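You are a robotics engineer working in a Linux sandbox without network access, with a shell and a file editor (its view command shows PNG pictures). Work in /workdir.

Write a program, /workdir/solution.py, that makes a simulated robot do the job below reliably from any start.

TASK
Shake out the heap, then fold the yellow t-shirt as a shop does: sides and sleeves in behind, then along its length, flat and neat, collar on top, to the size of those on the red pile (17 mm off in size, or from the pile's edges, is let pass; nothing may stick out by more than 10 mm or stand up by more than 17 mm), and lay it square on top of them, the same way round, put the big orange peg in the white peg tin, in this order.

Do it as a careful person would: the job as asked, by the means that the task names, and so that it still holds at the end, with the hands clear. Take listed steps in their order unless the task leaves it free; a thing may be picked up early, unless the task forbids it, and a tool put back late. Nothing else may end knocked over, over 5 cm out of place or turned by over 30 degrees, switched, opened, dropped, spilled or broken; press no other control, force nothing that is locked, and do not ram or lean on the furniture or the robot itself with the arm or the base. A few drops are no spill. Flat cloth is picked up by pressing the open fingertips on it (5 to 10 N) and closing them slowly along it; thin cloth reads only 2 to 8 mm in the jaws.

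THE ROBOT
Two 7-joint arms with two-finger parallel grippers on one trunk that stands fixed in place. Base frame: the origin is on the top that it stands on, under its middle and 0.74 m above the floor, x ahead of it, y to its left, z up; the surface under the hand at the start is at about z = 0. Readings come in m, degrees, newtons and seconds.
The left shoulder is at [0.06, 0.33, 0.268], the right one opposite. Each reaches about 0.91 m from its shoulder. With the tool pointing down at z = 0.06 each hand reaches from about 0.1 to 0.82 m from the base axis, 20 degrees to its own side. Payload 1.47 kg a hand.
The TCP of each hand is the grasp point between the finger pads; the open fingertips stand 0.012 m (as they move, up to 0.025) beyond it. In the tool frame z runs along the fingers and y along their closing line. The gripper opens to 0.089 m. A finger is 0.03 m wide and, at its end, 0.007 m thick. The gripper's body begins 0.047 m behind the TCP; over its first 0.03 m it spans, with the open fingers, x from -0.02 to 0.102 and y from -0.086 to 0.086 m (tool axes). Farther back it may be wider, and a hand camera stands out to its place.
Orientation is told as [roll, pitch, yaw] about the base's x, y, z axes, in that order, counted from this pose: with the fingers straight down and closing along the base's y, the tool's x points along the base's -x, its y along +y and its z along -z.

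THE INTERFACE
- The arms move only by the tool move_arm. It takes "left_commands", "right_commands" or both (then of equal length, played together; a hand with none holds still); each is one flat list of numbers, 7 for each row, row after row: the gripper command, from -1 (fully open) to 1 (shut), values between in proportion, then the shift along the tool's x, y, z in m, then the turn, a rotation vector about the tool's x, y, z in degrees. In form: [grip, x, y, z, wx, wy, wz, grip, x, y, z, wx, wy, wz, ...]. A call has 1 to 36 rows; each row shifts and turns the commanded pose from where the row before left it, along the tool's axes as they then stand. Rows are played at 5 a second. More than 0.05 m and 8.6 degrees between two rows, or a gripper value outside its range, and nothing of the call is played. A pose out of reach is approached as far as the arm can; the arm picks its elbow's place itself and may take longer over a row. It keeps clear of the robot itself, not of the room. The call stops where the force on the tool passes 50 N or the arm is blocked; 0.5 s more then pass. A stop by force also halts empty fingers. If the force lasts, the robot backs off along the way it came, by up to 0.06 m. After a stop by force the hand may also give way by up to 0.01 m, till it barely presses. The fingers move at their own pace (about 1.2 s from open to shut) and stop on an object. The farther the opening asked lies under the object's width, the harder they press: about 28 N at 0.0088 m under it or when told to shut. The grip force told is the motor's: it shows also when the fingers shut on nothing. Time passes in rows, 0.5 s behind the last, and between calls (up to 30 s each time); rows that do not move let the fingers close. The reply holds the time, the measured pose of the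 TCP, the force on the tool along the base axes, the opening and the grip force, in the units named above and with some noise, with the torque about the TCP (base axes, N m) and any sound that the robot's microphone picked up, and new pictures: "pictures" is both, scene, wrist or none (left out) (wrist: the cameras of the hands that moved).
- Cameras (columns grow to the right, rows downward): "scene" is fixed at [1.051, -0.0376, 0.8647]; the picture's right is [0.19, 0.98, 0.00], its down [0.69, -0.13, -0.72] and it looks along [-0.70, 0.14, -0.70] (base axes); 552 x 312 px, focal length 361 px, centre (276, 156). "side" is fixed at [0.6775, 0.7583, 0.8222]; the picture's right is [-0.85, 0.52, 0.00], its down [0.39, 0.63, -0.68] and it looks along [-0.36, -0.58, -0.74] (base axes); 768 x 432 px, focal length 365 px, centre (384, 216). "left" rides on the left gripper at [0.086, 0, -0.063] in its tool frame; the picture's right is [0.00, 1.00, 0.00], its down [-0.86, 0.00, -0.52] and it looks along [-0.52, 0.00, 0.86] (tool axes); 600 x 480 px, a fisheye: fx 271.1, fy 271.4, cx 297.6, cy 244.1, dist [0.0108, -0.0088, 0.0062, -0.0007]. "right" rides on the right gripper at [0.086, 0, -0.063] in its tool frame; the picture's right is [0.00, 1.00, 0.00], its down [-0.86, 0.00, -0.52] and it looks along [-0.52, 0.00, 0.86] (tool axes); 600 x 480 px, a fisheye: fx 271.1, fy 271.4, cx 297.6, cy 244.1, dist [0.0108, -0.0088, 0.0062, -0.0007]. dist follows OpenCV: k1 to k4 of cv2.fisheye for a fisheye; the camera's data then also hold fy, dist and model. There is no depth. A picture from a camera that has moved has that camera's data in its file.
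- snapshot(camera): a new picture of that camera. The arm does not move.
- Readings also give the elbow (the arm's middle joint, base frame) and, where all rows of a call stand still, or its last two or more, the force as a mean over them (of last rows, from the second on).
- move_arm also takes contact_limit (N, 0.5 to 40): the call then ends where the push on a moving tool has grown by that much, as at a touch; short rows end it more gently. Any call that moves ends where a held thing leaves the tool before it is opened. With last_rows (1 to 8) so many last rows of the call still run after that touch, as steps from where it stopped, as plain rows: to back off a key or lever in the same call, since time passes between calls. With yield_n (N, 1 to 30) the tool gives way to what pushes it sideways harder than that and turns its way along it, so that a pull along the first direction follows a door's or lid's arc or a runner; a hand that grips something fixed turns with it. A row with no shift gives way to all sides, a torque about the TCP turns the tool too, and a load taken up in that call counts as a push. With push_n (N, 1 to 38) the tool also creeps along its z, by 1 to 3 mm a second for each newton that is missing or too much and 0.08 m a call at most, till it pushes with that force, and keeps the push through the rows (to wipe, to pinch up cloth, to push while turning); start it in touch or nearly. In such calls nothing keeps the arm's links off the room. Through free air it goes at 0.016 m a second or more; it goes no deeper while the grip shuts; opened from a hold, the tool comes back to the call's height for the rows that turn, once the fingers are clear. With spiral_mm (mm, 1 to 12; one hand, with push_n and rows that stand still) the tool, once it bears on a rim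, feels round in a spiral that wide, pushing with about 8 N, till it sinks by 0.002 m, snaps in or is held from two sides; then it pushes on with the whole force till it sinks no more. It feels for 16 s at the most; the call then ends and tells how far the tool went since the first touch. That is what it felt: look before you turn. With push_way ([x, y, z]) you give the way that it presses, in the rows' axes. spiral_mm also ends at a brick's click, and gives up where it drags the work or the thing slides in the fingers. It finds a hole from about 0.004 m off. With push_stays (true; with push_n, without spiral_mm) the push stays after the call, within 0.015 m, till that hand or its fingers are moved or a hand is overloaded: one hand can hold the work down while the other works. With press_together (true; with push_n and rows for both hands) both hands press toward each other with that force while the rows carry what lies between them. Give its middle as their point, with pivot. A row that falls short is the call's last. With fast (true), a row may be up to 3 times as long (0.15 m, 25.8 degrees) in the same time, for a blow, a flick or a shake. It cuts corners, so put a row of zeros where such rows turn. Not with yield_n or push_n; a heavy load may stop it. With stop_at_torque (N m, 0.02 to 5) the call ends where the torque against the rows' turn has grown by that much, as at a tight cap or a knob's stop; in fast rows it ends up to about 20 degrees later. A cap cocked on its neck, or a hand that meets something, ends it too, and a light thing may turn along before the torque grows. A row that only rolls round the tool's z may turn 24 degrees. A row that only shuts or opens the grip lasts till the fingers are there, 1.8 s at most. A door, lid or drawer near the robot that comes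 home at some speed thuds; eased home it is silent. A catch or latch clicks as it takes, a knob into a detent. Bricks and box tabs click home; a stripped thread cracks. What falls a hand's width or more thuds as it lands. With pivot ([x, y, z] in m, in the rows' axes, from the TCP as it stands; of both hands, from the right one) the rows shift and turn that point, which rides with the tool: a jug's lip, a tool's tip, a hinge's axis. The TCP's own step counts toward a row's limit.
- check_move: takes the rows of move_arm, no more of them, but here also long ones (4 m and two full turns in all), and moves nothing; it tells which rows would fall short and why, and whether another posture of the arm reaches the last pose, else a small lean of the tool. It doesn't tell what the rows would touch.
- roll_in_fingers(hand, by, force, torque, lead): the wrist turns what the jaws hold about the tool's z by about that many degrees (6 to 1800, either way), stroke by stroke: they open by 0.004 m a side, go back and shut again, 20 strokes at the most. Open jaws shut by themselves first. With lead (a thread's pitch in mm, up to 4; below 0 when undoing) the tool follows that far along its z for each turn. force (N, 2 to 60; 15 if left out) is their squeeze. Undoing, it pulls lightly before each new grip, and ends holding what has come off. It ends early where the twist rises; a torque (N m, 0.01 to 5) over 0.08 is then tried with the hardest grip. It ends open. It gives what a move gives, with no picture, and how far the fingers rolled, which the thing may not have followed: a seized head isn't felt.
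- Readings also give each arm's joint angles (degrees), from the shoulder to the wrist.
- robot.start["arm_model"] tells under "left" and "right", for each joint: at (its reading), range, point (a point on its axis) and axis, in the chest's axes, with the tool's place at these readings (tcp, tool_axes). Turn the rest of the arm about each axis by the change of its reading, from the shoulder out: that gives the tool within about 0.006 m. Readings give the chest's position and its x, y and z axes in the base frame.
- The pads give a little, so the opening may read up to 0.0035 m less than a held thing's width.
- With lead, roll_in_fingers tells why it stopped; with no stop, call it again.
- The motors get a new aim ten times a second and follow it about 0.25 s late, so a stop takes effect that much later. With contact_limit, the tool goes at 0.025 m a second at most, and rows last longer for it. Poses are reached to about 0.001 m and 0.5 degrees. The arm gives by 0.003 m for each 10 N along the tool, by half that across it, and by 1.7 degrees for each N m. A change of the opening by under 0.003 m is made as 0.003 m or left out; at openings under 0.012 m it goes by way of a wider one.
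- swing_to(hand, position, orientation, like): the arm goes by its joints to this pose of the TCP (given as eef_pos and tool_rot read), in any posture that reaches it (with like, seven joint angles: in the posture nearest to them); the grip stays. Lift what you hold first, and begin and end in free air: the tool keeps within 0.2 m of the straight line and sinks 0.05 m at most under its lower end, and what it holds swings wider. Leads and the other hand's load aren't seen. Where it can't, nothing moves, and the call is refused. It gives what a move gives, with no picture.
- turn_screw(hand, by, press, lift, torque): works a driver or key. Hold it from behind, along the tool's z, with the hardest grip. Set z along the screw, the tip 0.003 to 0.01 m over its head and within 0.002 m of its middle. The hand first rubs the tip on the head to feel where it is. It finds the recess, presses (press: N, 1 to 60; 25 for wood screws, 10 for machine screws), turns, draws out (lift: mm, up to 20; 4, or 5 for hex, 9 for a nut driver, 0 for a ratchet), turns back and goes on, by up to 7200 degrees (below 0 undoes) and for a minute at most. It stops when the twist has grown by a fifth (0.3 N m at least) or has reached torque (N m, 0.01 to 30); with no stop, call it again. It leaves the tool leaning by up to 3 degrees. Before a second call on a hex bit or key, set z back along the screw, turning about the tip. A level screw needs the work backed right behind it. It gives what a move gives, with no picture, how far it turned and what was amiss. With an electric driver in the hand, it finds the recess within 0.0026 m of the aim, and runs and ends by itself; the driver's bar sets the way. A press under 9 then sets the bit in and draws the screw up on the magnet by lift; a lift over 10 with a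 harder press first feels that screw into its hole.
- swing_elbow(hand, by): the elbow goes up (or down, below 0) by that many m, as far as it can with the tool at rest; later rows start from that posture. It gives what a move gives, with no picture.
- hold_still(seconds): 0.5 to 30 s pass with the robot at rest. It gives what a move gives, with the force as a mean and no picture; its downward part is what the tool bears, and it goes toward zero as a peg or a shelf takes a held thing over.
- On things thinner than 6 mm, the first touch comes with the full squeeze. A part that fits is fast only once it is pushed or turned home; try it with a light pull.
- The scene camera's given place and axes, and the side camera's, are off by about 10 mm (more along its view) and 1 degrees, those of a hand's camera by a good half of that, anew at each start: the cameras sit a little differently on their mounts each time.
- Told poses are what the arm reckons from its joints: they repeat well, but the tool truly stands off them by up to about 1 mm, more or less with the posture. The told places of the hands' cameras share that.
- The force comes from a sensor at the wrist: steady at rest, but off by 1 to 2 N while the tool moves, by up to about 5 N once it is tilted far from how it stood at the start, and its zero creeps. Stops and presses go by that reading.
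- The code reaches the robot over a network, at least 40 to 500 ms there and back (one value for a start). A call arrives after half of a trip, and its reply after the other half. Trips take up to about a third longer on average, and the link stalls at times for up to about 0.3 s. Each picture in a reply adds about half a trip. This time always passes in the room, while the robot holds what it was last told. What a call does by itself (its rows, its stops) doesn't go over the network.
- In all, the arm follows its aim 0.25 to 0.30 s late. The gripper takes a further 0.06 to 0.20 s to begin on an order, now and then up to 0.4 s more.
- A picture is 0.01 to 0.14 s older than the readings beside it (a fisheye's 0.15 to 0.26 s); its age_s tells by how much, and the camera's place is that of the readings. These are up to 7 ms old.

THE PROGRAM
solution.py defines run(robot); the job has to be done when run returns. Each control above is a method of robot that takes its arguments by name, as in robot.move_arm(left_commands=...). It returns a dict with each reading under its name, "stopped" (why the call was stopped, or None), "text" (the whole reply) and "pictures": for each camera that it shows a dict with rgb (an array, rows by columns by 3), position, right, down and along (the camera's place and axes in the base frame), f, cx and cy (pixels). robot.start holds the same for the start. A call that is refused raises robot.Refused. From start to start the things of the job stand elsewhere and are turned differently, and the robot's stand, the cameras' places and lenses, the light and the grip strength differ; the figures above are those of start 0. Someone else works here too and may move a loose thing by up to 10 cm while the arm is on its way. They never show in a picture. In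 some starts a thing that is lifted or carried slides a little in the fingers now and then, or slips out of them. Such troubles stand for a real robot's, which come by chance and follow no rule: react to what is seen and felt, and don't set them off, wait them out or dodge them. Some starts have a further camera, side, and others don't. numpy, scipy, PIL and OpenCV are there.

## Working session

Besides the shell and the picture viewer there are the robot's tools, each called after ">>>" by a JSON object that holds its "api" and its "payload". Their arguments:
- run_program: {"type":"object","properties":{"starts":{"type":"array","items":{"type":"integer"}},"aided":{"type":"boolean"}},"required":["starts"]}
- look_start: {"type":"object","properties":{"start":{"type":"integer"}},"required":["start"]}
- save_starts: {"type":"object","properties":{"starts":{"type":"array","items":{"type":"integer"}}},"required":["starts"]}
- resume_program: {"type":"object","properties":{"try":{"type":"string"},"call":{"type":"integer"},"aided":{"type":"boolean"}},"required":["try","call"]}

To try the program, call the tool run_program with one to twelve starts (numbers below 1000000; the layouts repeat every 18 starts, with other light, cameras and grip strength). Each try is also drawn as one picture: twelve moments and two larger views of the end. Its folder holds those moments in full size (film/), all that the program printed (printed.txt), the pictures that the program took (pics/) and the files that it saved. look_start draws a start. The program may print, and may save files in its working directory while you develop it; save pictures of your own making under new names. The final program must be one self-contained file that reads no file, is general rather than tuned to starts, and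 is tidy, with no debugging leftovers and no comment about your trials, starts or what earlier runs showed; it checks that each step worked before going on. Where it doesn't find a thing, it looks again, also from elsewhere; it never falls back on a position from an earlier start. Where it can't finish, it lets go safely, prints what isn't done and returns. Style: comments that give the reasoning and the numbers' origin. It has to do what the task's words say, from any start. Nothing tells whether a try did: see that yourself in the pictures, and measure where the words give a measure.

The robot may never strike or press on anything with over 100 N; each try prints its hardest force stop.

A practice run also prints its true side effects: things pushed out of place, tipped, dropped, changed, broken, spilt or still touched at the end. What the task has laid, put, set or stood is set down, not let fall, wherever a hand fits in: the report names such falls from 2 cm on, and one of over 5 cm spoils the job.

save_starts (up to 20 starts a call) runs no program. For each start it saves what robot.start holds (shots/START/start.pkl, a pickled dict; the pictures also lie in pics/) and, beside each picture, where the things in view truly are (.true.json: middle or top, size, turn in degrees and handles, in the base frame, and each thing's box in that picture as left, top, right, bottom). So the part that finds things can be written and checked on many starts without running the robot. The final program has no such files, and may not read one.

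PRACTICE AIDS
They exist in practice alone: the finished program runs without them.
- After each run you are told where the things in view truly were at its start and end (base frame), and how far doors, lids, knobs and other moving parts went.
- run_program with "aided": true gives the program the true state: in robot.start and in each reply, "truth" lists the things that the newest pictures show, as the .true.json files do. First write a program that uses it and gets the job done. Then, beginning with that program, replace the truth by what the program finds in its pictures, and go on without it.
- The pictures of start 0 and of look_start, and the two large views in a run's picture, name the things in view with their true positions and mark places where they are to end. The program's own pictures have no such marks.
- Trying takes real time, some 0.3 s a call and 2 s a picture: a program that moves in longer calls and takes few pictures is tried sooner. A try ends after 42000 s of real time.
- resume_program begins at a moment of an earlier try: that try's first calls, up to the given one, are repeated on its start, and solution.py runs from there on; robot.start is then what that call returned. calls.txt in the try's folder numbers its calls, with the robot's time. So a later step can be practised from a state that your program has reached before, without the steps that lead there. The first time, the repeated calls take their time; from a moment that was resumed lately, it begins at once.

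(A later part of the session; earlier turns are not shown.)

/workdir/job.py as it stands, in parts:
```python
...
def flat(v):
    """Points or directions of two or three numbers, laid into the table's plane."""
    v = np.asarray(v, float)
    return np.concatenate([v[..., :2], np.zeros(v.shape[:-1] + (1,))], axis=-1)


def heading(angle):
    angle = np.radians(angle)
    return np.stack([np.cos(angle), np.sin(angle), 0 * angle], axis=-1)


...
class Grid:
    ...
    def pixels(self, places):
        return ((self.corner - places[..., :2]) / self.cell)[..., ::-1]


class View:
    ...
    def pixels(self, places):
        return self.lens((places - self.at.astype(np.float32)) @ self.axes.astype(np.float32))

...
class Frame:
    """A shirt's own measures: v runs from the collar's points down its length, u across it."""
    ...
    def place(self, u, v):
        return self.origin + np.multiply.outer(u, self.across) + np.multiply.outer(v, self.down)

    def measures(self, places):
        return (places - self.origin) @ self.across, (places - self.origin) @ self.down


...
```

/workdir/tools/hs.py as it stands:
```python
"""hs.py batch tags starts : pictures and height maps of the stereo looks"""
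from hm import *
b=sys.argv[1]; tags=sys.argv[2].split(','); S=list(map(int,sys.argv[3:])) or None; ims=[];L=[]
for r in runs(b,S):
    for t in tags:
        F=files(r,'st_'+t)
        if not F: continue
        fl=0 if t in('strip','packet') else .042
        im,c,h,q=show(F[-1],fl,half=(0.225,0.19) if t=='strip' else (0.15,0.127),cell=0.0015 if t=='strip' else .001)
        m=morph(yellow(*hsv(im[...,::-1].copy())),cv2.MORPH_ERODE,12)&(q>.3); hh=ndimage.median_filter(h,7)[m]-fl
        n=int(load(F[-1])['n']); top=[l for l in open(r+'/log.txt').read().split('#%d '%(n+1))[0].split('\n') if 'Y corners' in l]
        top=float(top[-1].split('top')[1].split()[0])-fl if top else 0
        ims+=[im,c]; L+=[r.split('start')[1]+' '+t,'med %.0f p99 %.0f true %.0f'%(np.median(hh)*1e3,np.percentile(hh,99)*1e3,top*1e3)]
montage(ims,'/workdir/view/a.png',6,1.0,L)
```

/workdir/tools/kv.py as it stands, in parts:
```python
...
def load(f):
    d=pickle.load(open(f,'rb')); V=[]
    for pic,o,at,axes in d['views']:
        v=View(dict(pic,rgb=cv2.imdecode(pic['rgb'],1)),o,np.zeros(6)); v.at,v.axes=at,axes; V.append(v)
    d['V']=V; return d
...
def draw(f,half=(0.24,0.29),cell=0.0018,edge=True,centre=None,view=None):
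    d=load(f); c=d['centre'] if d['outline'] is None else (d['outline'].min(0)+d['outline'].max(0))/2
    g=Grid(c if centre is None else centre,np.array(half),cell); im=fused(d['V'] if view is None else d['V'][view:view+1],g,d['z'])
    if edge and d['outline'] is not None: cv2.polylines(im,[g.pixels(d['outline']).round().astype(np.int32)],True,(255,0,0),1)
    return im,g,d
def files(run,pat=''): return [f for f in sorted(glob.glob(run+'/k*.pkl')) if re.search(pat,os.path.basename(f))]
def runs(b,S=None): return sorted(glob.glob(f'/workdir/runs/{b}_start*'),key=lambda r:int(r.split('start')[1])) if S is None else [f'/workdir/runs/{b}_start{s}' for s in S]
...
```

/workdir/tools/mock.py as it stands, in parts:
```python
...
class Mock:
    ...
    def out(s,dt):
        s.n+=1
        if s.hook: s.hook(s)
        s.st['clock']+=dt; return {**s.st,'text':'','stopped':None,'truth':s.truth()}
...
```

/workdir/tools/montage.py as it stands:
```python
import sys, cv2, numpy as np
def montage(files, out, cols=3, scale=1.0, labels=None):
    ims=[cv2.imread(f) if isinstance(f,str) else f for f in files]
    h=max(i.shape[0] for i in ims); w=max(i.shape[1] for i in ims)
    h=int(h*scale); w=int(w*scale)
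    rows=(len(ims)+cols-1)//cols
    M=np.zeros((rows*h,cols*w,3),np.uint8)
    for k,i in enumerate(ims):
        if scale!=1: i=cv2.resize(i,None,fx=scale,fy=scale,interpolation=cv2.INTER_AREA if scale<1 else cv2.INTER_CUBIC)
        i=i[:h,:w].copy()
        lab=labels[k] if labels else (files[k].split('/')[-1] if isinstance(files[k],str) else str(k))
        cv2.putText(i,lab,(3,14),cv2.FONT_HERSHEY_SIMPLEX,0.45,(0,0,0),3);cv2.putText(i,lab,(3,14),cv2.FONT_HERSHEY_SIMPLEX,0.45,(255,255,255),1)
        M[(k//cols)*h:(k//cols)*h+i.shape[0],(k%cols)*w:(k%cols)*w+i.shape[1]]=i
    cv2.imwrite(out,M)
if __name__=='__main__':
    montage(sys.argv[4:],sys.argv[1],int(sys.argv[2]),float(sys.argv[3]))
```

View /workdir/view/b.png

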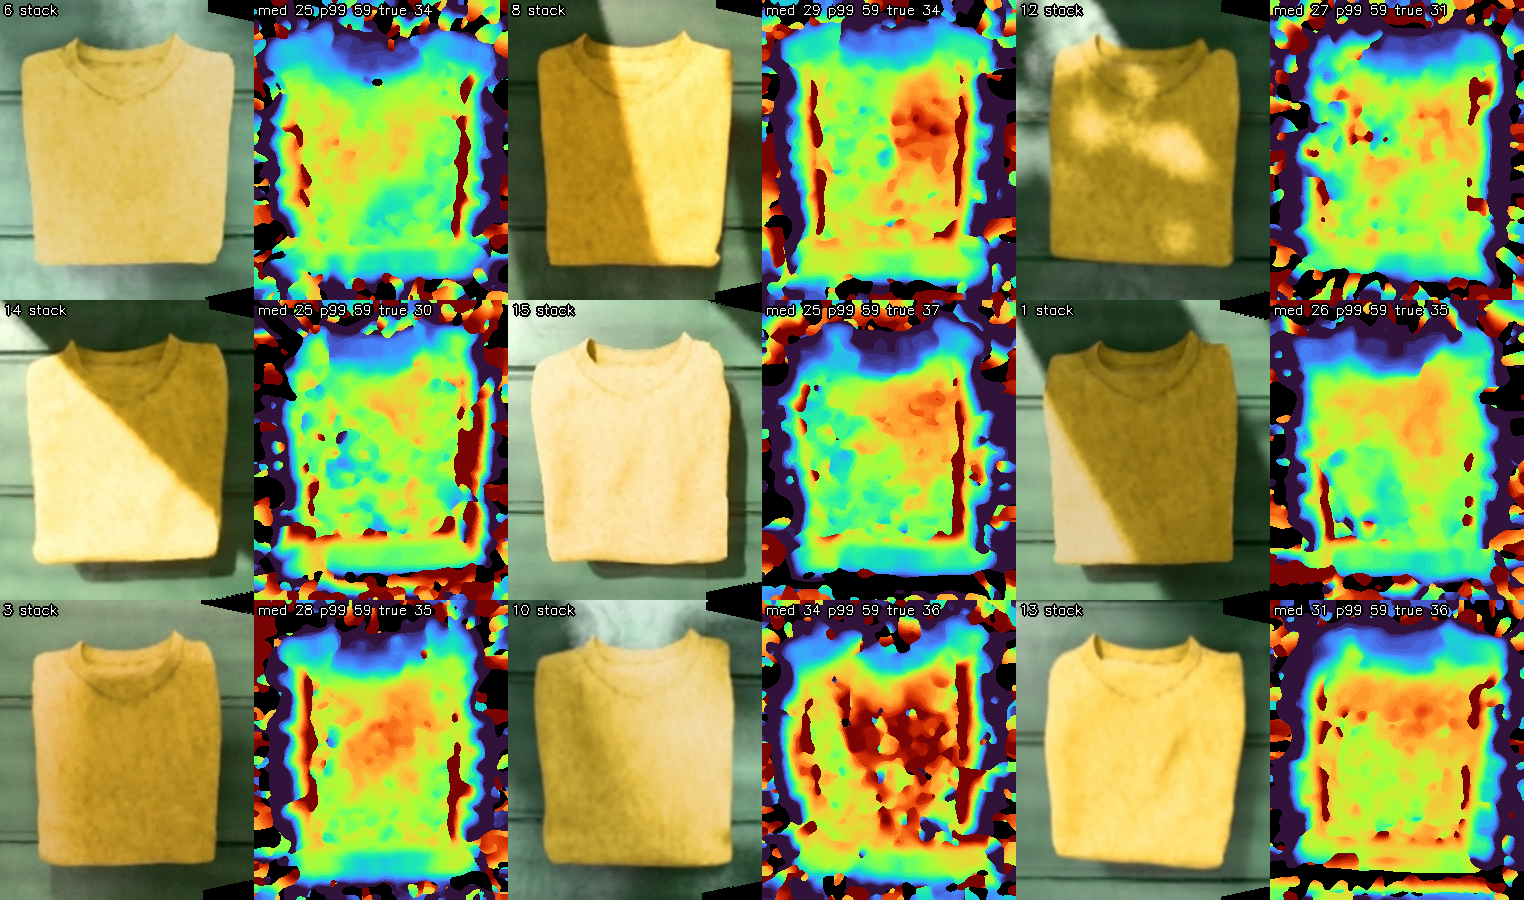

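View /workdir/view/a.png

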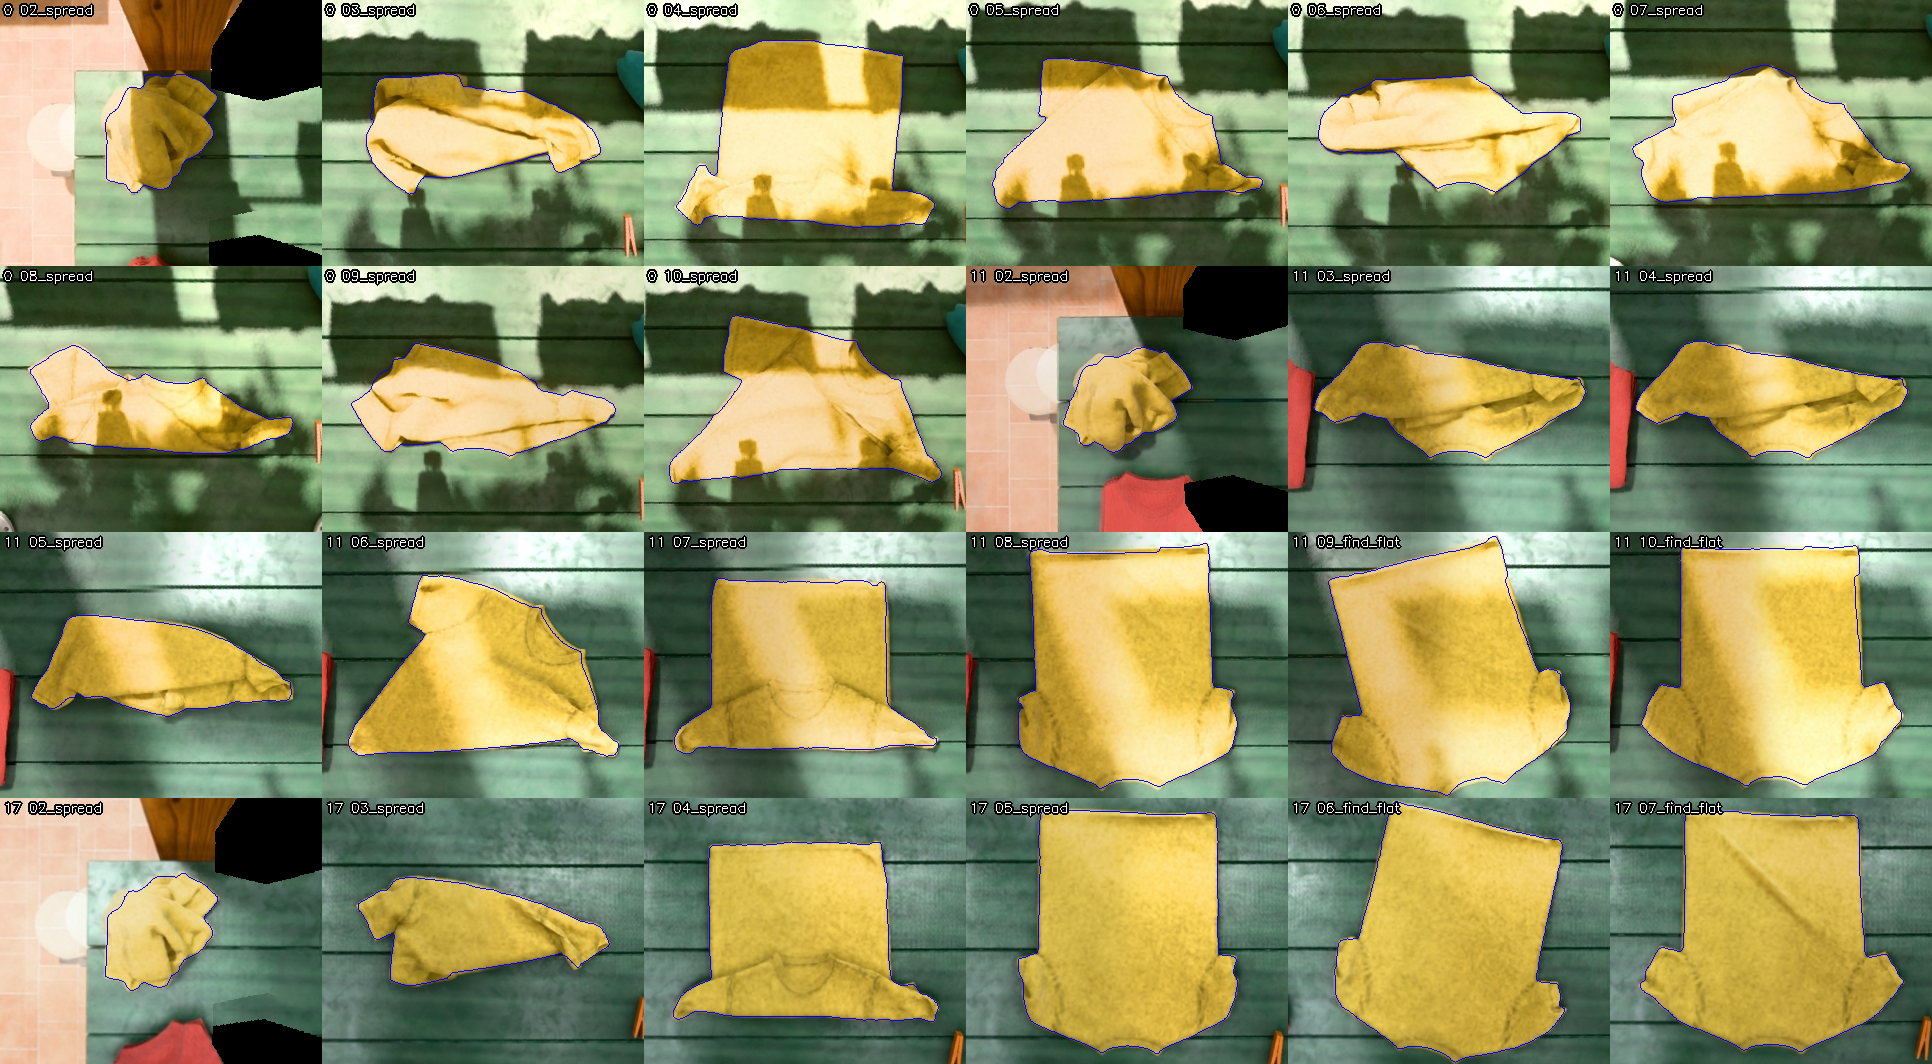

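```bash
cd /workdir && grep -n -A75 "SAY folded" runs/022_start17/log.txt | grep -v "Y corners\|      R \|stops so far" | cut -c1-330; echo; cat runs/022_start11/calls.txt | sed -n '28,33p;98,102p' | cut -c1-900
```

```text
252:SAY folded 0.187 x 0.227 out 0.002 t 197
253-#80 move_ stereo/alone t=199.8 (+2.4) real 7 
254-      r [ 0.36  -0.3    0.259] yaw -90 lean [0. 0.] F [-0.4, 0.0, 0.1] o 0.0888 q [-121, 48, 142, 138, -27, 84, 124]
255-#81 move_ h_len/stereo t=201.6 (+1.8) real 9 
256-      l [0.492 0.101 0.22 ] yaw 90 lean [-0. 25.] F [0.2, 0.3, 0.3] o 0.0885 q [24, 17, 17, 94, -23, 87, 136]
258-#82 move_ h_len/stereo t=203.0 (+1.4) real 7 
259-      l [0.552 0.101 0.22 ] yaw 90 lean [-0. 25.] F [0.4, 0.2, 0.8] o 0.0885 q [24, 27, 14, 80, -26, 91, 132]
261-#83 move_ search/views_of t=206.4 (+3.4) real 12 
262-      l [0.289 0.6   0.26 ] yaw 90 lean [ 0. 22.] F [0.2, 0.6, 0.9] o 0.0885 q [-7, -42, -25, 144, -39, 69, 76]
266-#84 move_ search/views_of t=207.8 (+1.4) real 6 
267-      l [0.318 0.529 0.22 ] yaw 90 lean [-0. 30.] F [0.0, 1.0, 0.5] o 0.0885 q [-4, -41, -12, 154, -41, 65, 94]
271-#85 swing views_of/raise_elbow t=209.2 (+1.4) real 4 
272-      r [ 0.36  -0.3    0.259] yaw -90 lean [0. 0.] F [-0.3, -0.1, 0.0] o 0.0888 q [-151, 37, 162, 139, -11, 77, 107]
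273-      > right hand out of reach, approached as far as the arm can: row 1
274-   KEEP 13 ['find_pile'] (array([0.288, 0.62 ]), np.float64(0.0355))
275-   PACKET [0.29  0.621] collar az 29.4  0.190 x 0.229 out 0.002
276-#86 move_ move_pile/push t=211.6 (+2.4) real 8 
277-      l [0.226 0.736 0.086] yaw 119 lean [  7. -13.] F [-0.1, 0.2, 0.8] o 0.0885 q [43, -28, -112, 122, -16, 58, 60]
278-#87 swing push/raise_elbow t=213.1 (+1.5) real 5 
279-      l [0.227 0.736 0.086] yaw 119 lean [  7. -13.] F [-0.2, 0.0, 1.6] o 0.0885 q [89, -12, -162, 122, 9, 57, 41]
280-      > left hand out of reach, approached as far as the arm can: row 1
281-#88 move_ move_pile/push t=217.3 (+4.2) real 12 
282-      l [ 0.225  0.736 -0.005] yaw 119 lean [  7. -13.] F [0.0, 0.1, 1.4] o 0.0885 q [80, -25, -153, 125, 0, 43, 46]
283-#89 move_ move_pile/push t=220.9 (+3.6) real 13 
284-      l [ 0.324  0.58  -0.004] yaw 103 lean [  3. -15.] F [0.1, 0.6, 0.6] o 0.0885 q [88, -15, -139, 143, 3, 35, 49]
285-#90 move_ move_pile/push t=223.7 (+2.8) real 10 
286-      l [0.361 0.49  0.115] yaw 90 lean [  0. -15.] F [-0.3, 0.1, 0.7] o 0.0885 q [93, 16, -130, 142, 27, 61, 35]
287-#91 move_ search/views_of t=225.7 (+2.0) real 8 
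288-      l [0.359 0.35  0.261] yaw 90 lean [ 0. 22.] F [0.2, 0.5, 0.9] o 0.0885 q [118, 66, -129, 139, 27, 83, 59]
292-#92 move_ search/views_of t=227.1 (+1.4) real 6 
293-      l [0.39  0.279 0.22 ] yaw 90 lean [-0. 30.] F [0.4, 0.6, 0.6] o 0.0885 q [120, 66, -114, 133, 28, 81, 75]
297-#93 swing views_of/raise_elbow t=228.7 (+1.6) real 4 
298-      l [0.39  0.279 0.22 ] yaw 90 lean [-0. 30.] F [0.2, 0.6, 0.5] o 0.0885 q [163, 23, -140, 135, -14, 74, 115]
299-      > left hand out of reach, approached as far as the arm can: row 1
300-#94 swing views_of/raise_elbow t=229.8 (+1.1) real 3 
301-      r [ 0.36  -0.3    0.259] yaw -90 lean [-0. -0.] F [-0.7, -0.1, 0.3] o 0.0888 q [-167, 35, 174, 139, -4, 76, 99]
302-      > right hand out of reach, approached as far as the arm can: row 1
303-   KEEP 14 ['find_pile'] (array([0.352, 0.371]), np.float64(0.0354))
304-   PACKET [0.354 0.371] collar az 0.8  0.190 x 0.228 out 0.002
305-#95 move_ search/views_of t=233.2 (+3.4) real 13 
306-      l [0.516 0.25  0.26 ] yaw 90 lean [-0.  0.] F [0.1, 0.8, 0.6] o 0.0885 q [146, 4, -137, 111, 3, 72, 98]
307-      r [0.516 0.031 0.261] yaw -90 lean [0. 0.] F [-0.7, -0.1, 0.0] o 0.0888 q [-117, -24, 147, 80, 13, 80, 120]
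311-#96 swing views_of/raise_elbow t=234.2 (+1.0) real 2 
312-      r [0.516 0.031 0.261] yaw -90 lean [0. 0.] F [-0.7, -0.1, 0.0] o 0.0888 q [-117, -24, 147, 80, 13, 80, 120]
313-      > right hand out of reach, approached as far as the arm can: row 1
314-   KEEP 15 ['stack'] (array([0.516, 0.141]), np.float64(0.0395))
315-   PACKET [0.521 0.141] collar az -0.2  0.187 x 0.228 out 0.002
316-#97 move_ carry/take t=237.5 (+3.3) real 178 
317-      l [0.431 0.204 0.011] yaw 90 lean [15. -0.] F [0.9, -0.7, 2.5] o 0.0069 q [147, -7, -135, 154, -54, 9, 153]
318-      r [0.433 0.078 0.012] yaw -90 lean [16.  0.] F [-0.3, 0.2, 3.8] o 0.0072 q [-96, -32, 147, 120, 10, 24, 138]
322-#98 move_ stack/carry t=240.3 (+2.8) real 201 
323-      l [0.571 0.203 0.286] yaw 90 lean [0. 0.] F [0.1, 0.2, 0.2] o 0.0069 q [138, -19, -114, 92, -18, 81, 116]
324-      r [0.572 0.079 0.284] yaw -90 lean [3. 2.] F [-0.5, 0.0, 0.0] o 0.0069 q [-124, -41, 145, 52, 22, 88, 120]

28 69.6 s move_arm
29 72.5 s move_arm
30 74.1 s move_arm
31 76.3 s move_arm
32 78.3 s move_arm
33 80.3 s move_arm
98 245.9 s move_arm
99 249.4 s move_arm
100 251.3 s move_arm
101 253.9 s move_arm
102 257.2 s move_arm
```

```bash
cd /workdir && grep -n -B22 -A30 "SAY SETBACK put_peg" runs/022_start8/log.txt | grep -v "Y corners\|      R \|stops so far" | cut -c1-330; grep -h "      >" runs/022_start*/log.txt | cut -c1-200 | sed 's/[0-9.]\+/N/g' | sort | uniq -c | sort -rn | head -30
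```

```text
434-      r [ 0.342 -0.287  0.22 ] yaw -90 lean [ -0. -30.] F [-0.7, 0.0, -0.1] o 0.0888 q [28, -26, 3, 141, -24, 82, 128]
435-      > right hand out of reach, approached as far as the arm can: row 1
436-   KEEP 20 ['find_peg'] (array([ 0.309, -0.377]), np.float64(0.0009))
437-#116 move_ put_peg_away/take_peg t=314.4 (+3.6) real 10 
438-      r [ 0.312 -0.377  0.11 ] yaw 2 lean [-0. -0.] F [-0.3, 0.4, -0.2] o 0.0396 q [34, -51, -46, 163, -39, 63, 19]
442-   KEEP 21 ['find_peg'] (array([ 0.312, -0.376]), np.float64(0.0009))
443-#117 move_ put_peg_away/take_peg t=315.8 (+1.4) real 3 
444-      r [ 0.312 -0.379  0.071] yaw -0 lean [-0.  0.] F [-0.7, 0.0, 0.2] o 0.0396 q [34, -44, -52, 166, -43, 53, 21]
445-#118 move_ put_peg_away/take_peg t=319.2 (+3.4) real 8 
446-      r [ 0.312 -0.378  0.003] yaw -0 lean [ 0. -0.] F [-0.3, 0.1, -0.5] o 0.0396 q [42, -24, -66, 169, -48, 30, 22]
447-#119 move_ put_peg_away/take_peg t=322.4 (+3.2) real 9 
448-      r [ 0.313 -0.377  0.084] yaw -0 lean [ 0. -0.] F [-0.4, 0.1, -0.6] o 0.0156 q [34, -46, -49, 166, -41, 57, 21]
449-#120 move_ attempt/put_peg_away t=323.7 (+1.3) real 6 stopped in row 4 (right hand): the held thing left the tool; the commanded pose is now the measured one
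450-      r [ 0.338 -0.405  0.085] yaw -27 lean [ 0. -7.] F [-0.2, 0.4, 0.2] o 0.0084 q [32, -35, -44, 162, -41, 51, 47]
451-      > stopped in row 4 (right hand): the held thing left the tool; the commanded pose is now the measured one
455-Trying again, since stopped in row 4 (right hand): the held thing left the tool; the commanded pose is now the measured one.
456:SAY SETBACK put_peg_away stopped in row 4 (right hand): the held thing left the tool; the commanded pose is now the
457-Traceback (most recent call last):
458-  File "solution.py", line 753, in attempt
459-    step()
460-    ~~~~^^
461-  File "solution.py", line 1285, in put_peg_away
462-    views = self.look(move.to(tin - 0.085 * outward + over, 90 * SIDE[hand], 25 * outward))
463-  File "solution.py", line 764, in look
464-    pictures = move.wait(2).play(pictures="wrist", rows_a_call=30)["pictures"]
465-               ~~~~~~~~~~~~~~~~~^^^^^^^^^^^^^^^^^^^^^^^^^^^^^^^^^^
466-  File "solution.py", line 251, in play
467-    raise Setback(reply["stopped"] or "a hand fell short of its place")
468-<run_path>.Setback: stopped in row 4 (right hand): the held thing left the tool; the commanded pose is now the measured one
469-#121 move_ lg/let_go t=325.6 (+1.9) real 4 
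470-      l [0.36  0.299 0.266] yaw 90 lean [ 0. -0.] F [0.1, 0.2, -0.4] o 0.0888 q [2, -36, 3, 138, 2, 77, 94]
471-      r [ 0.339 -0.404  0.091] yaw -27 lean [  0. -25.] F [-0.8, 0.3, 0.1] o 0.0352 q [32, -28, -30, 162, -48, 56, 64]
472-#122 move_ lg/let_go t=326.7 (+1.1) real 3 
473-      l [0.36  0.299 0.266] yaw 90 lean [-0.  0.] F [0.1, 0.2, 0.0] o 0.0888 q [2, -35, 3, 138, 2, 78, 94]
474-      r [ 0.338 -0.404  0.15 ] yaw -27 lean [ -0. -25.] F [-0.4, 0.2, 0.1] o 0.0352 q [33, -36, -26, 157, -43, 70, 59]
475-#123 move_ search/views_of t=329.5 (+2.8) real 8 
476-      r [ 0.398 -0.537  0.261] yaw -90 lean [ -0. -22.] F [-0.7, 0.6, -0.2] o 0.0888 q [17, -28, -30, 133, -38, 71, 92]
480-#124 move_ search/views_of t=331.1 (+1.6) real 6 
481-      r [ 0.429 -0.466  0.22 ] yaw -90 lean [  0. -30.] F [-0.8, 0.2, -0.1] o 0.0888 q [20, -20, -20, 137, -40, 68, 108]
485-#125 move_ search/views_of t=333.4 (+2.3) real 7 
486-      r [ 0.313 -0.357  0.26 ] yaw -90 lean [ -0. -22.] F [-0.4, 0.3, -0.3] o 0.0888 q [28, -43, -8, 145, -26, 88, 115]
     93       > stops so far: N, the hardest at N N
     90       > right hand out of reach, approached as far as the arm can: row N
     76       > left hand out of reach, approached as far as the arm can: row N
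     26       > stopped in row N (right hand): the force on the tool changed by as much as was asked; the commanded pose now lies on the row's line, as far along as the tool got
      8       > stopped in row N (left hand): the force on the tool changed by as much as was asked; the commanded pose now lies on the row's line, as far along as the tool got
      2       > stopped in row N (left hand): the force on the tool passed its limit at N N (the readings are from after the stop); the commanded pose is now the measured one
      1       > stopped in row N (right hand): the held thing left the tool; the commanded pose is now the measured one
      1       > right hand out of reach, approached as far as the arm can: row N (row N: the arm would meet the other arm; short by N m and N degrees)
```

```bash
cd /workdir && grep -n -A40 "^#98 move_" runs/022_start17/log.txt | grep -v "Y corners\|      R \|stops so far" | cut -c1-330; head -12 runs/022_start17/log.txt | cut -c1-200; python3 - <<'EOF'
import pickle
s=pickle.load(open('/workdir/shots/0/start.pkl','rb'))
for h in ('left','right'):
    m=s['arm_model'][h]
    print(h, m if not isinstance(m,dict) else {k:(v if k!='joints' else None) for k,v in m.items()})
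    for j in m.get('joints',[]): print(j)
EOF
```

```text
322:#98 move_ stack/carry t=240.3 (+2.8) real 201 
323-      l [0.571 0.203 0.286] yaw 90 lean [0. 0.] F [0.1, 0.2, 0.2] o 0.0069 q [138, -19, -114, 92, -18, 81, 116]
324-      r [0.572 0.079 0.284] yaw -90 lean [3. 2.] F [-0.5, 0.0, 0.0] o 0.0069 q [-124, -41, 145, 52, 22, 88, 120]
328-#99 move_ stack/carry t=243.3 (+3.0) real 134 
329-      l [0.489 0.435 0.286] yaw 91 lean [-0.  0.] F [-0.3, 0.0, 1.0] o 0.0069 q [112, 12, -131, 111, 9, 77, 70]
330-      r [0.491 0.309 0.283] yaw -90 lean [13. 19.] F [-1.9, 2.1, 0.8] o 0.0069 q [-112, -50, 149, 43, 26, 68, 137]
334-#100 move_ stack/carry t=247.3 (+4.0) real 157 
335-      l [0.315 0.434 0.082] yaw 91 lean [10.  0.] F [0.7, 0.5, 0.2] o 0.0069 q [144, 37, -165, 173, 22, 37, 51]
336-      r [0.315 0.308 0.083] yaw -89 lean [9. 0.] F [-0.3, 0.4, 0.0] o 0.0069 q [-87, -54, 143, 68, 23, 63, 149]
340-#101 move_ stack/carry t=249.0 (+1.7) real 91 
341-      l [0.297 0.434 0.074] yaw 91 lean [11.  0.] F [0.5, 0.3, 0.5] o 0.0069 q [146, 42, -169, 178, 21, 35, 49]
342-      r [0.301 0.307 0.076] yaw -89 lean [11.  0.] F [-0.4, 0.3, 0.4] o 0.0069 q [-84, -53, 142, 71, 22, 61, 151]
343-      > right hand out of reach, approached as far as the arm can: row 1 (row 1: the arm would meet the other arm; short by 0.004 m and 0.0 degrees)
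347-SAY SETBACK w a hand fell short of its place
348-Traceback (most recent call last):
349-  File "solution.py", line 1205, in stack
350-    packet = self.carry(packet, floor, pile)
351-  File "solution.py", line 1382, in w
352-    r = f(j, *a, **k); hook(j, r, *a); return r
353-  File "solution.py", line 1175, in carry
354-    move.wait().release(down, 0.035).play()
355-    ~~~~~~~~~~~~~~~~~~~~~~~~~~~~~~~~~~~~~^^
356-  File "solution.py", line 251, in play
357-    raise Setback(reply["stopped"] or "a hand fell short of its place")
358-<run_path>.Setback: a hand fell short of its place
359-#102 move_ lg/let_go t=251.4 (+2.4) real 90 
360-      l [0.297 0.434 0.08 ] yaw 91 lean [14. -0.] F [0.1, 0.2, 0.6] o 0.0348 q [149, 46, -175, 180, 18, 35, 50]
361-      r [0.301 0.307 0.081] yaw -89 lean [15.  0.] F [-0.3, 0.3, 0.1] o 0.0348 q [-80, -53, 139, 73, 20, 58, 153]
362-#103 move_ lg/let_go t=252.5 (+1.1) real 25 
#1 swing survey/swing t=6.3 (+6.3) real 14 
      r [ 0.359 -0.28   0.275] yaw -140 lean [-8. -6.] F [0.1, -0.6, -0.5] o 0.0888 q [8, -26, 5, 129, -3, 86, 152]
#2 swing survey/swing t=9.0 (+2.7) real 8 
      l [0.36  0.28  0.275] yaw 140 lean [-8.  6.] F [0.4, -0.1, 0.1] o 0.0888 q [8, -26, 4, 129, -3, 86, 152]
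#3 move_ attempt/survey t=10.2 (+1.2) real 7 
      l [0.36  0.28  0.275] yaw 140 lean [-8.  6.] F [0.5, 0.5, 0.1] o 0.0888 q [8, -26, 4, 129, -3, 86, 152]
      r [ 0.361 -0.28   0.275] yaw -140 lean [-8. -6.] F [0.1, -0.7, -0.3] o 0.0888 q [8, -26, 5, 129, -3, 86, 152]
      Y corners [[0.617, 0.551, 0.008], [0.66, 0.63, 0.002], [0.477, 0.755, 0.004], [0.452, 0.704, 0.004]] own [[0.479, 0.651, 0.001], [0.55, 0.666, 0.001], [0.616, 0.57, 0.001], [0.495, 0.734, 0.001]
      R [0.289, 0.621, 0.031] -61.0
#4 move_ attempt/survey t=12.7 (+2.5) real 8 
      l [0.36  0.29  0.275] yaw 90 lean [-0. 20.] F [0.2, 0.0, 0.2] o 0.0888 q [16, -29, 6, 133, -16, 84, 114]
      r [ 0.36  -0.29   0.275] yaw -90 lean [ -0. -20.] F [0.8, -0.9, -1.1] o 0.0888 q [18, -29, 4, 134, -17, 84, 115]
left {'at': [64.88, -46.91, -36.62, 128.22, -25.83, 92.18, -143.12], 'range': [[-175.0, 175.0], [-116.0, 118.0], [-175.0, 175.0], [-3.0, 181.0], [-175.0, 175.0], [-95.0, 178.0], [-175.0, 175.0]], 'point': [[0.06, 0.33, 0.0], [0.06, 0.33, 0.0], [-0.0308, 0.5237, 0.2002], [0.0097, 0.511, 0.231], [0.3016, 0.334, 0.3136], [0.3016, 0.334, 0.3136], [0.3623, 0.2883, 0.2166]], 'axis': [[0.0, 0.0, -1.0], [0.9054, 0.4245, 0.0], [0.31, -0.6612, -0.6832], [0.5537, 0.7097, -0.4356], [-0.799, 0.6002, -0.0378], [0.6006, 0.7995, -0.0003], [0.0004, 0.0001, 1.0]], 'slides': [False, False, False, False, False, False, False], 'tcp': [0.3622, 0.2883, 0.0668], 'tool_axes': [[-1.0, 0.0006, 0.0004], [0.0006, 1.0, -0.0001], [-0.0004, -0.0001, -1.0]]}
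right {'at': [36.04, -8.85, 4.21, 116.35, 0.68, 72.53, -139.94], 'range': [[-175.0, 175.0], [-116.0, 118.0], [-175.0, 175.0], [-3.0, 181.0], [-175.0, 175.0], [-95.0, 178.0], [-175.0, 175.0]], 'point': [[0.06, -0.33, 0.0], [0.06, -0.33, 0.0], [0.0236, -0.3565, 0.2895], [0.0631, -0.323, 0.2976], [0.3306, -0.0973, 0.2684], [0.3306, -0.0973, 0.2684], [0.3887, -0.0485, 0.1713]], 'axis': [[0.0, 0.0, 1.0], [-0.5884, 0.8086, 0.0], [-0.1244, -0.0905, 0.9881], [-0.6455, 0.7637, -0.0113], [0.7305, 0.613, -0.3011], [-0.6428, 0.7661, 0.0001], [-0.0008, -0.0006, -1.0]], 'slides': [False, False, False, False, False, False, False], 'tcp': [0.3886, -0.0486, 0.0215], 'tool_axes': [[-1.0, 0.0011, 0.0008], [0.0011, 1.0, -0.0006], [-0.0008, -0.0006, -1.0]]}
```

```bash
cd /workdir && python3 - <<'EOF'
import re,glob
for r in sorted(glob.glob('runs/022_start*'),key=lambda r:int(r.split('start')[1])):
    L=open(r+'/log.txt').read().split('\n'); cur=''; out={'l':[], 'r':[]}
    for l in L:
        m=re.match(r'#(\d+) (\S+) (\S+)',l)
        if m: cur=m.group(1)+':'+m.group(3).split('/')[-1]
        m=re.match(r'      ([lr]) .* q (\[.*\])',l)
        if m and 'views_of' in cur: q=eval(m.group(2)); out[m.group(1)].append(q[2])
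    print(r.split('start')[1]); print('  l',*out['l']); print('  r',*out['r'])
EOF
cat exp/dry.py; cat tools/mock.py
```

```text
0
  l -23 -12 -39 -32 -17 -5 12 8 20 31 29 40
  r 12 21 24 24 35 37 7 15 10 24 22 39 -10 1
1
  l -26 -18 -19 -16 0 14 16 15 23 21 40 17 -8 5 10 21 10 32 50 33 51 27 44
  r 6 15 16 24 30 45 25 33 37 3 15 16 29 9 23
3
  l -33 -25 -30 -27 -6 5 7 3 11 8 25 9 -16 -3 11 25 30 49 26 -2 7 -2 7 -3 11
  r 10 21 20 28 42 55 51 58 36 3 13 18 28 10 21
6
  l -45 -36 -37 -34 -15 -3 -6 -9 1 -6 6 5 -23 -11 23 40 18 34 54 16 31 0 12
  r 13 25 22 29 47 59 52 111 150 176 166 154 150 58 81
8
  l -13 -6 -24 -23 -10 4 3 10 18 15 27 22 6 18 22 28 23 41 50 12 16 41 62
  r 14 24 28 22 32 32 15 5 7 -11 0 8 22 -30 -20 -8 2 -32 -22
10
  l -39 -29 -9 0 12 25 6 4 15 5 23 -2 -34 -20 -1 12 34 56 5 25 44 20 34 -3 12 6 20
  r 12 22 25 32 42 58 20 -79 11 16 30 11 18 -1 7
11
  l -8 -3 -16 -17 1 6 1 14 33 34 42 62 66 70
  r 10 12 9 19 22 26 3 13 28 12 -43 -34 -19 -6 -37 -27
12
  l -1 4 -6 -8 5 22 37 35 40 47 38 47 0 -4 0 13 14 13 37 37 20 21 28 43
  r 16 26 18 20 11 20 33 10 -1 -1 -19 -5 -5 12 -23 -9
13
  l -2 4 -5 -6 6 22 43 42 44 59 50 56 -12 -16 -14 31 34 34 49 49 14 33 34 13 14 38 58 42 68
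  r 9 18 20 22 12 21 14 6 -6 9 -25 -11 -10 7 -34 -22
14
  l -32 -22 -20 -12 -3 14 16 12 22 16 36 1 -27 -13 10 24 32 52 15 36 58 27 45 10 25 3 20
  r 16 30 28 37 51 66 16 14 18 4 14 20 29 13 26
15
  l -11 -2 -24 -20 -7 5 7 13 19 17 31 26 8 21 31 44 36 -31 -32 -32 -34 2 15
  r 16 25 27 28 39 26 22 37 40 -15 -3 -3 10 -16 -4
17
  l -36 -27 -31 -27 -6 6 7 2 12 6 22 2 -25 -12 -129 -114 -137 -134 -116 -128 -112 -130 -115 -155 -134 -145 -125 -136 -127 -157 -142 -148 -138 -144 -124 -152 -131 -146 -126 -139 -126 -158 -142 -143 -133 -145 -124 -154 -131 -144 -124 -134 -123 -158 -143 -145 -135
  r 15 26 22 29 54 64 57 111 147 158 144 154 145 138 142 154 151 131 134 152 142 154 150 140 144 153 149 125 131 154 144 151 147 139 141 155 152 132 136 175 166 158 154 140 126
def poly(frame, half):
    P = np.array(half + [(-u, v) for u, v in half[::-1]]); P = frame.place(*P.T); g = Grid(P.mean(0), 0.4, 0.0015)
    m = np.zeros(g.shape, np.uint8); cv2.fillPoly(m, [g.pixels(P).round().astype(np.int32)], 1); return outlines(m, g, 0.001)[0]
FULL = [(0, .014), (.051, 0), (.155, .058), (.24, .128), (.187, .203), (.158, .183), (.165, .385)]
STRIP = [(0, .014), (.051, 0), (.093, .024), (.093, .385)]
PACK = [(0, .014), (.051, 0), (.093, .024), (.093, .225)]
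Move.check_hold = lambda self: self
def attempt(name, f, *a):
    print('==', name)
    try: return f(*a)
    except Setback as s: print('FAIL', name, s); print('FAIL', name, str(s)[:80], file=sys.stderr); a_job[0].let_go()
a_job = []
def main(robot):
    global LENGTH_FOLD
    j = Job(robot); a_job[:] = [j]; j.survey(); pile = j.find_pile(); lane = j.lane
    look = lambda: j.arms.move(*BOTH).to(np.array([0.39, lane, 0.26]) + 0.13 * PAIR, 90 * SIDES, 12 * PAIR, OPEN).play()
    look(); attempt('hem', j.lay_by_hem, np.array([[0.26, lane + 0.163, 0], [0.26, lane - 0.163, 0]]), heading(0)); look()
    sh = Frame([min(0.585, j.table.far_edge - 0.015), lane, 0], heading(180))
    for side in (1, -1): attempt('side%d' % side, j.fold_side, sh, poly(sh, FULL), side, side * 0.093); look()
    LENGTH_FOLD = 'collar'; attempt('collar', j.fold_length, sh, poly(sh, STRIP), 0, 0.225); look()
    LENGTH_FOLD = 'hem'; attempt('length', j.fold_length, sh, poly(sh, STRIP), 0, 0.225); look()
    j.find_shirt = lambda z: poly(pile.frame, PACK)
    attempt('stack', j.stack, Packet(poly(sh, PACK), sh.down))
    attempt('peg', j.put_peg_away)
"""kinematic mock: checks row limits and rough reach"""
import sys,pickle,json,os,numpy as np
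sys.path.insert(0,'/workdir'); sys.path.insert(0,'/workdir/tools')
from base import *; from layouts import lay
class Mock:
    class Refused(Exception): pass
    def __init__(s,n,hook=None):
        s.start=pickle.load(open(f'/workdir/shots/{n%18}/start.pkl','rb')); s.T=lay(n%18); s.hook=hook
        s.T.setdefault('teal swim shorts',{'name':'teal swim shorts','centre':[0.595,-0.5,0]})
        s.st={k:v for k,v in s.start.items() if k!='arm_model'}; s.start['truth']=s.truth(); s.n=0; s.j={}
        s.kin={h:Kin(s.start['arm_model'][h],np.array(s.start['chest position'])) for h in HANDS}
        s.q={h:np.radians(s.start[h+'_joint angles']) for h in HANDS}
    def truth(s): return [t for k,t in s.T.items() if not k.endswith('_low')]
    def out(s,dt):
        s.n+=1
        if s.hook: s.hook(s)
        s.st['clock']+=dt; return {**s.st,'text':'','stopped':None,'truth':s.truth()}
    def swing_to(s,hand,position,orientation,like):
        s.st[hand+'_eef_pos']=position; s.st[hand+'_tool_rot']=orientation; s.q[hand]=np.radians(like); s.j[hand]=like[6]; assert abs(like[6]-wrist_turn(hand,position,rpy(*orientation)))<30,(like,wrist_turn(hand,position,rpy(*orientation))); return s.out(5)
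    def move_arm(s,left_commands=None,right_commands=None,fast=False,**k):
        for h,c in (('left',left_commands),('right',right_commands)):
            if c is None: continue
            c=np.array(c).reshape(-1,7); assert 1<=len(c)<=36
            p=np.array(s.st[h+'_eef_pos'],float); R=rpy(*s.st[h+'_tool_rot']); worst=0
            for r in c:
                m=3 if fast else 1
                assert np.linalg.norm(r[1:4])<=0.05*m+1e-9 and np.linalg.norm(r[4:])<=8.6*m+1e-9 and abs(r[0])<=1,r
                p=p+R@r[1:4]; R=R@Rot.from_rotvec(r[4:],degrees=True).as_matrix()
                e=stretch(h,p,R); j=wrist_turn(h,p,R); s.j[h]+=(j-s.j[h]+180)%360-180
                bad=max(e-0.643,0.105-e,(abs(s.j[h])-170)/1000)
                if bad>worst: worst=bad; wp=p,round(e,3),round(s.j[h])
            if worst: print('MOCK call',s.n+1,h,*wp,file=sys.stderr)
            s.st[h+'_eef_pos']=p.round(4).tolist(); s.st[h+'_tool_rot']=to_rpy(R).round(2).tolist(); s.st[h+'_joint angles']=np.degrees(s.q[h]).tolist()
        return s.out(len(left_commands or right_commands)/7*0.2+1)
```

```bash
cd /workdir/tools && cat > ext.py <<'EOF'
"""ext.py batch : extents of the stacked shirt in the true pile's frame"""
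from kv import *
def truth_at(r,n):
    T=open(r+'/log.txt').read().split('#%d '%(n+1))[0].split('\n')
    Y=[l for l in T if 'Y corners' in l]; R=[l for l in T if l.startswith('      R ') and '0.031]' in l]
    if not Y: return None
    y=Y[-1]; c=np.array(eval(y.split('corners')[1].split('own')[0])); neck=np.array(eval(y.split('neck')[1].split('top')[0])); own=np.array(eval(y.split('own')[1].split('neck')[0]))
    p=R[-1][8:].split(']'); return c,own,neck,float(y.split('top')[1].split()[0]),Frame(eval(p[0]+']'),-heading(float(p[1])+90))
if __name__=='__main__':
  ims=[];L=[]
  for r in runs(sys.argv[1]):
    for f in files(r,'_carry'):
        d=load(f); t=truth_at(r,d['n'])
        if t is None: continue
        c,own,neck,top,P=t; u,v=P.measures(d['outline']); cu,cv=P.measures(flat(c))
        print(r.split('start')[1].rjust(3),'beyond pile (mm): u',np.round([-u.min()*1e3-94.5,u.max()*1e3-94.5]),'collar',round(-v.min()*1e3-114.5),'fold',round(v.max()*1e3-114.5),' true corners u',(cu*1e3).round(),'v',(cv*1e3).round(),'neck',(np.array(P.measures(flat(neck)))*1e3).round(),'top',round((top-.042)*1e3))
        im,g,_=draw(f,half=(.15,.127),cell=.001,centre=P.origin)
        cv2.polylines(im,[g.pixels(P.place(np.array([-1,1,1,-1])*.0945,np.array([-1,-1,1,1])*.1145)).round().astype(np.int32)],True,(0,0,255),1)
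        for p in c: cv2.circle(im,tuple(g.pixels(p).round().astype(int)),2,(0,0,0),-1)
        for p in own: cv2.circle(im,tuple(g.pixels(p).round().astype(int)),2,(255,0,255),-1)
        ims.append(im); L.append(r.split('start')[1])
  montage(ims,'/workdir/view/a.png',6,1.0,L)
EOF
python3 ext.py 022
```

```text
  1 beyond pile (mm): u [6. 0.] collar 0 fold 6  true corners u [ 85.  82. -95. -88.] v [ 112. -105.  -94.  113.] neck [  2. -98.] top 35
  3 beyond pile (mm): u [0. 3.] collar 4 fold 3  true corners u [ 85.  81. -91. -86.] v [ 105. -107.  -93.  108.] neck [   3. -103.] top 35
  6 beyond pile (mm): u [20.  5.] collar 0 fold 5  true corners u [  89.   95. -115.  -93.] v [ 109. -100.  -86.  112.] neck [ -12. -103.] top 34
  8 beyond pile (mm): u [7. 3.] collar 6 fold 5  true corners u [  82.   89. -100.  -78.] v [ 110. -104.  -92.  115.] neck [  -6. -105.] top 34
 10 beyond pile (mm): u [9. 6.] collar 6 fold 7  true corners u [  94.   88. -103.  -79.] v [ 106. -107.  -87.  112.] neck [   5. -100.] top 36
 12 beyond pile (mm): u [ 8. -5.] collar -5 fold 5  true corners u [ 83.  79. -97. -92.] v [114. -99. -96. 111.] neck [  -8. -101.] top 31
 13 beyond pile (mm): u [14. -2.] collar -5 fold 10  true corners u [  83. -103.  -92.   69.] v [-95. -88. 108. 117.] neck [-11. -99.] top 36
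 14 beyond pile (mm): u [8. 8.] collar 2 fold 1  true corners u [ 95.  89. -99. -87.] v [ 105. -109.  -86.  112.] neck [  -5. -102.] top 30
 15 beyond pile (mm): u [10.  3.] collar -1 fold 2  true corners u [  91.   83. -105.  -83.] v [ 108. -100.  -89.  112.] neck [   1. -102.] top 37
```

View /workdir/view/a.png

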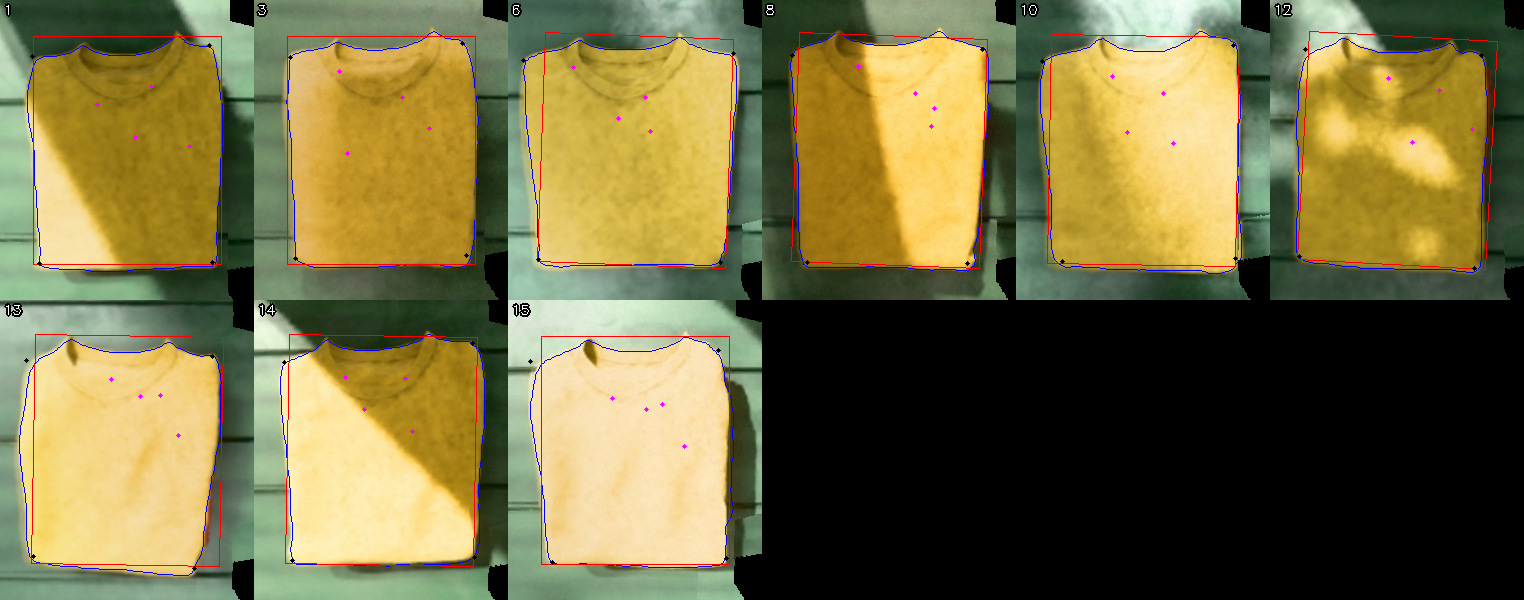

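```bash
cd /workdir/tools && python3 hs.py 022 strip,packet,stack 6 13 15 3 14 10 8 12 && ls ../runs/022_start6/pics | tail -60 | tr '\n' ' '; grep -n "carry" ../runs/022_start6/log.txt
```

```text
127_left.json 127_left.png 127_right.json 127_right.png 127_scene.json 127_scene.png 128_left.json 128_left.png 128_right.json 128_right.png 128_scene.json 128_scene.png 129_left.json 129_left.png 129_right.json 129_right.png 129_scene.json 129_scene.png 130_left.json 130_left.png 130_right.json 130_right.png 130_scene.json 130_scene.png 131_right.json 131_right.png 131_scene.json 131_scene.png 132_left.json 132_left.png 133_left.json 133_left.png 136_left.json 136_left.png 137_left.json 137_left.png 138_left.json 138_left.png 139_left.json 139_left.png 148_left.json 148_left.png 149_left.json 149_left.png 151_right.json 151_right.png 152_right.json 152_right.png 153_right.json 153_right.png 154_right.json 154_right.png 156_right.json 156_right.png 160_right.json 160_right.png 165_right.json 165_right.png 166_right.json 166_right.png 309:#96 move_ carry/take t=247.6 (+4.1) real 190 
315:#97 move_ stack/carry t=250.2 (+2.6) real 127 
321:#98 move_ stack/carry t=252.7 (+2.5) real 93 
327:#99 move_ stack/carry t=255.6 (+2.9) real 154 
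333:#100 move_ stack/carry t=259.0 (+3.4) real 134 
366:   KEEP 16 ['carry'] (array([0.355, 0.361]), np.float64(0.0434))
368:#107 move_ h_carry/stereo t=272.9 (+1.5) real 6 
373:#108 move_ h_carry/stereo t=275.2 (+2.3) real 7 
```

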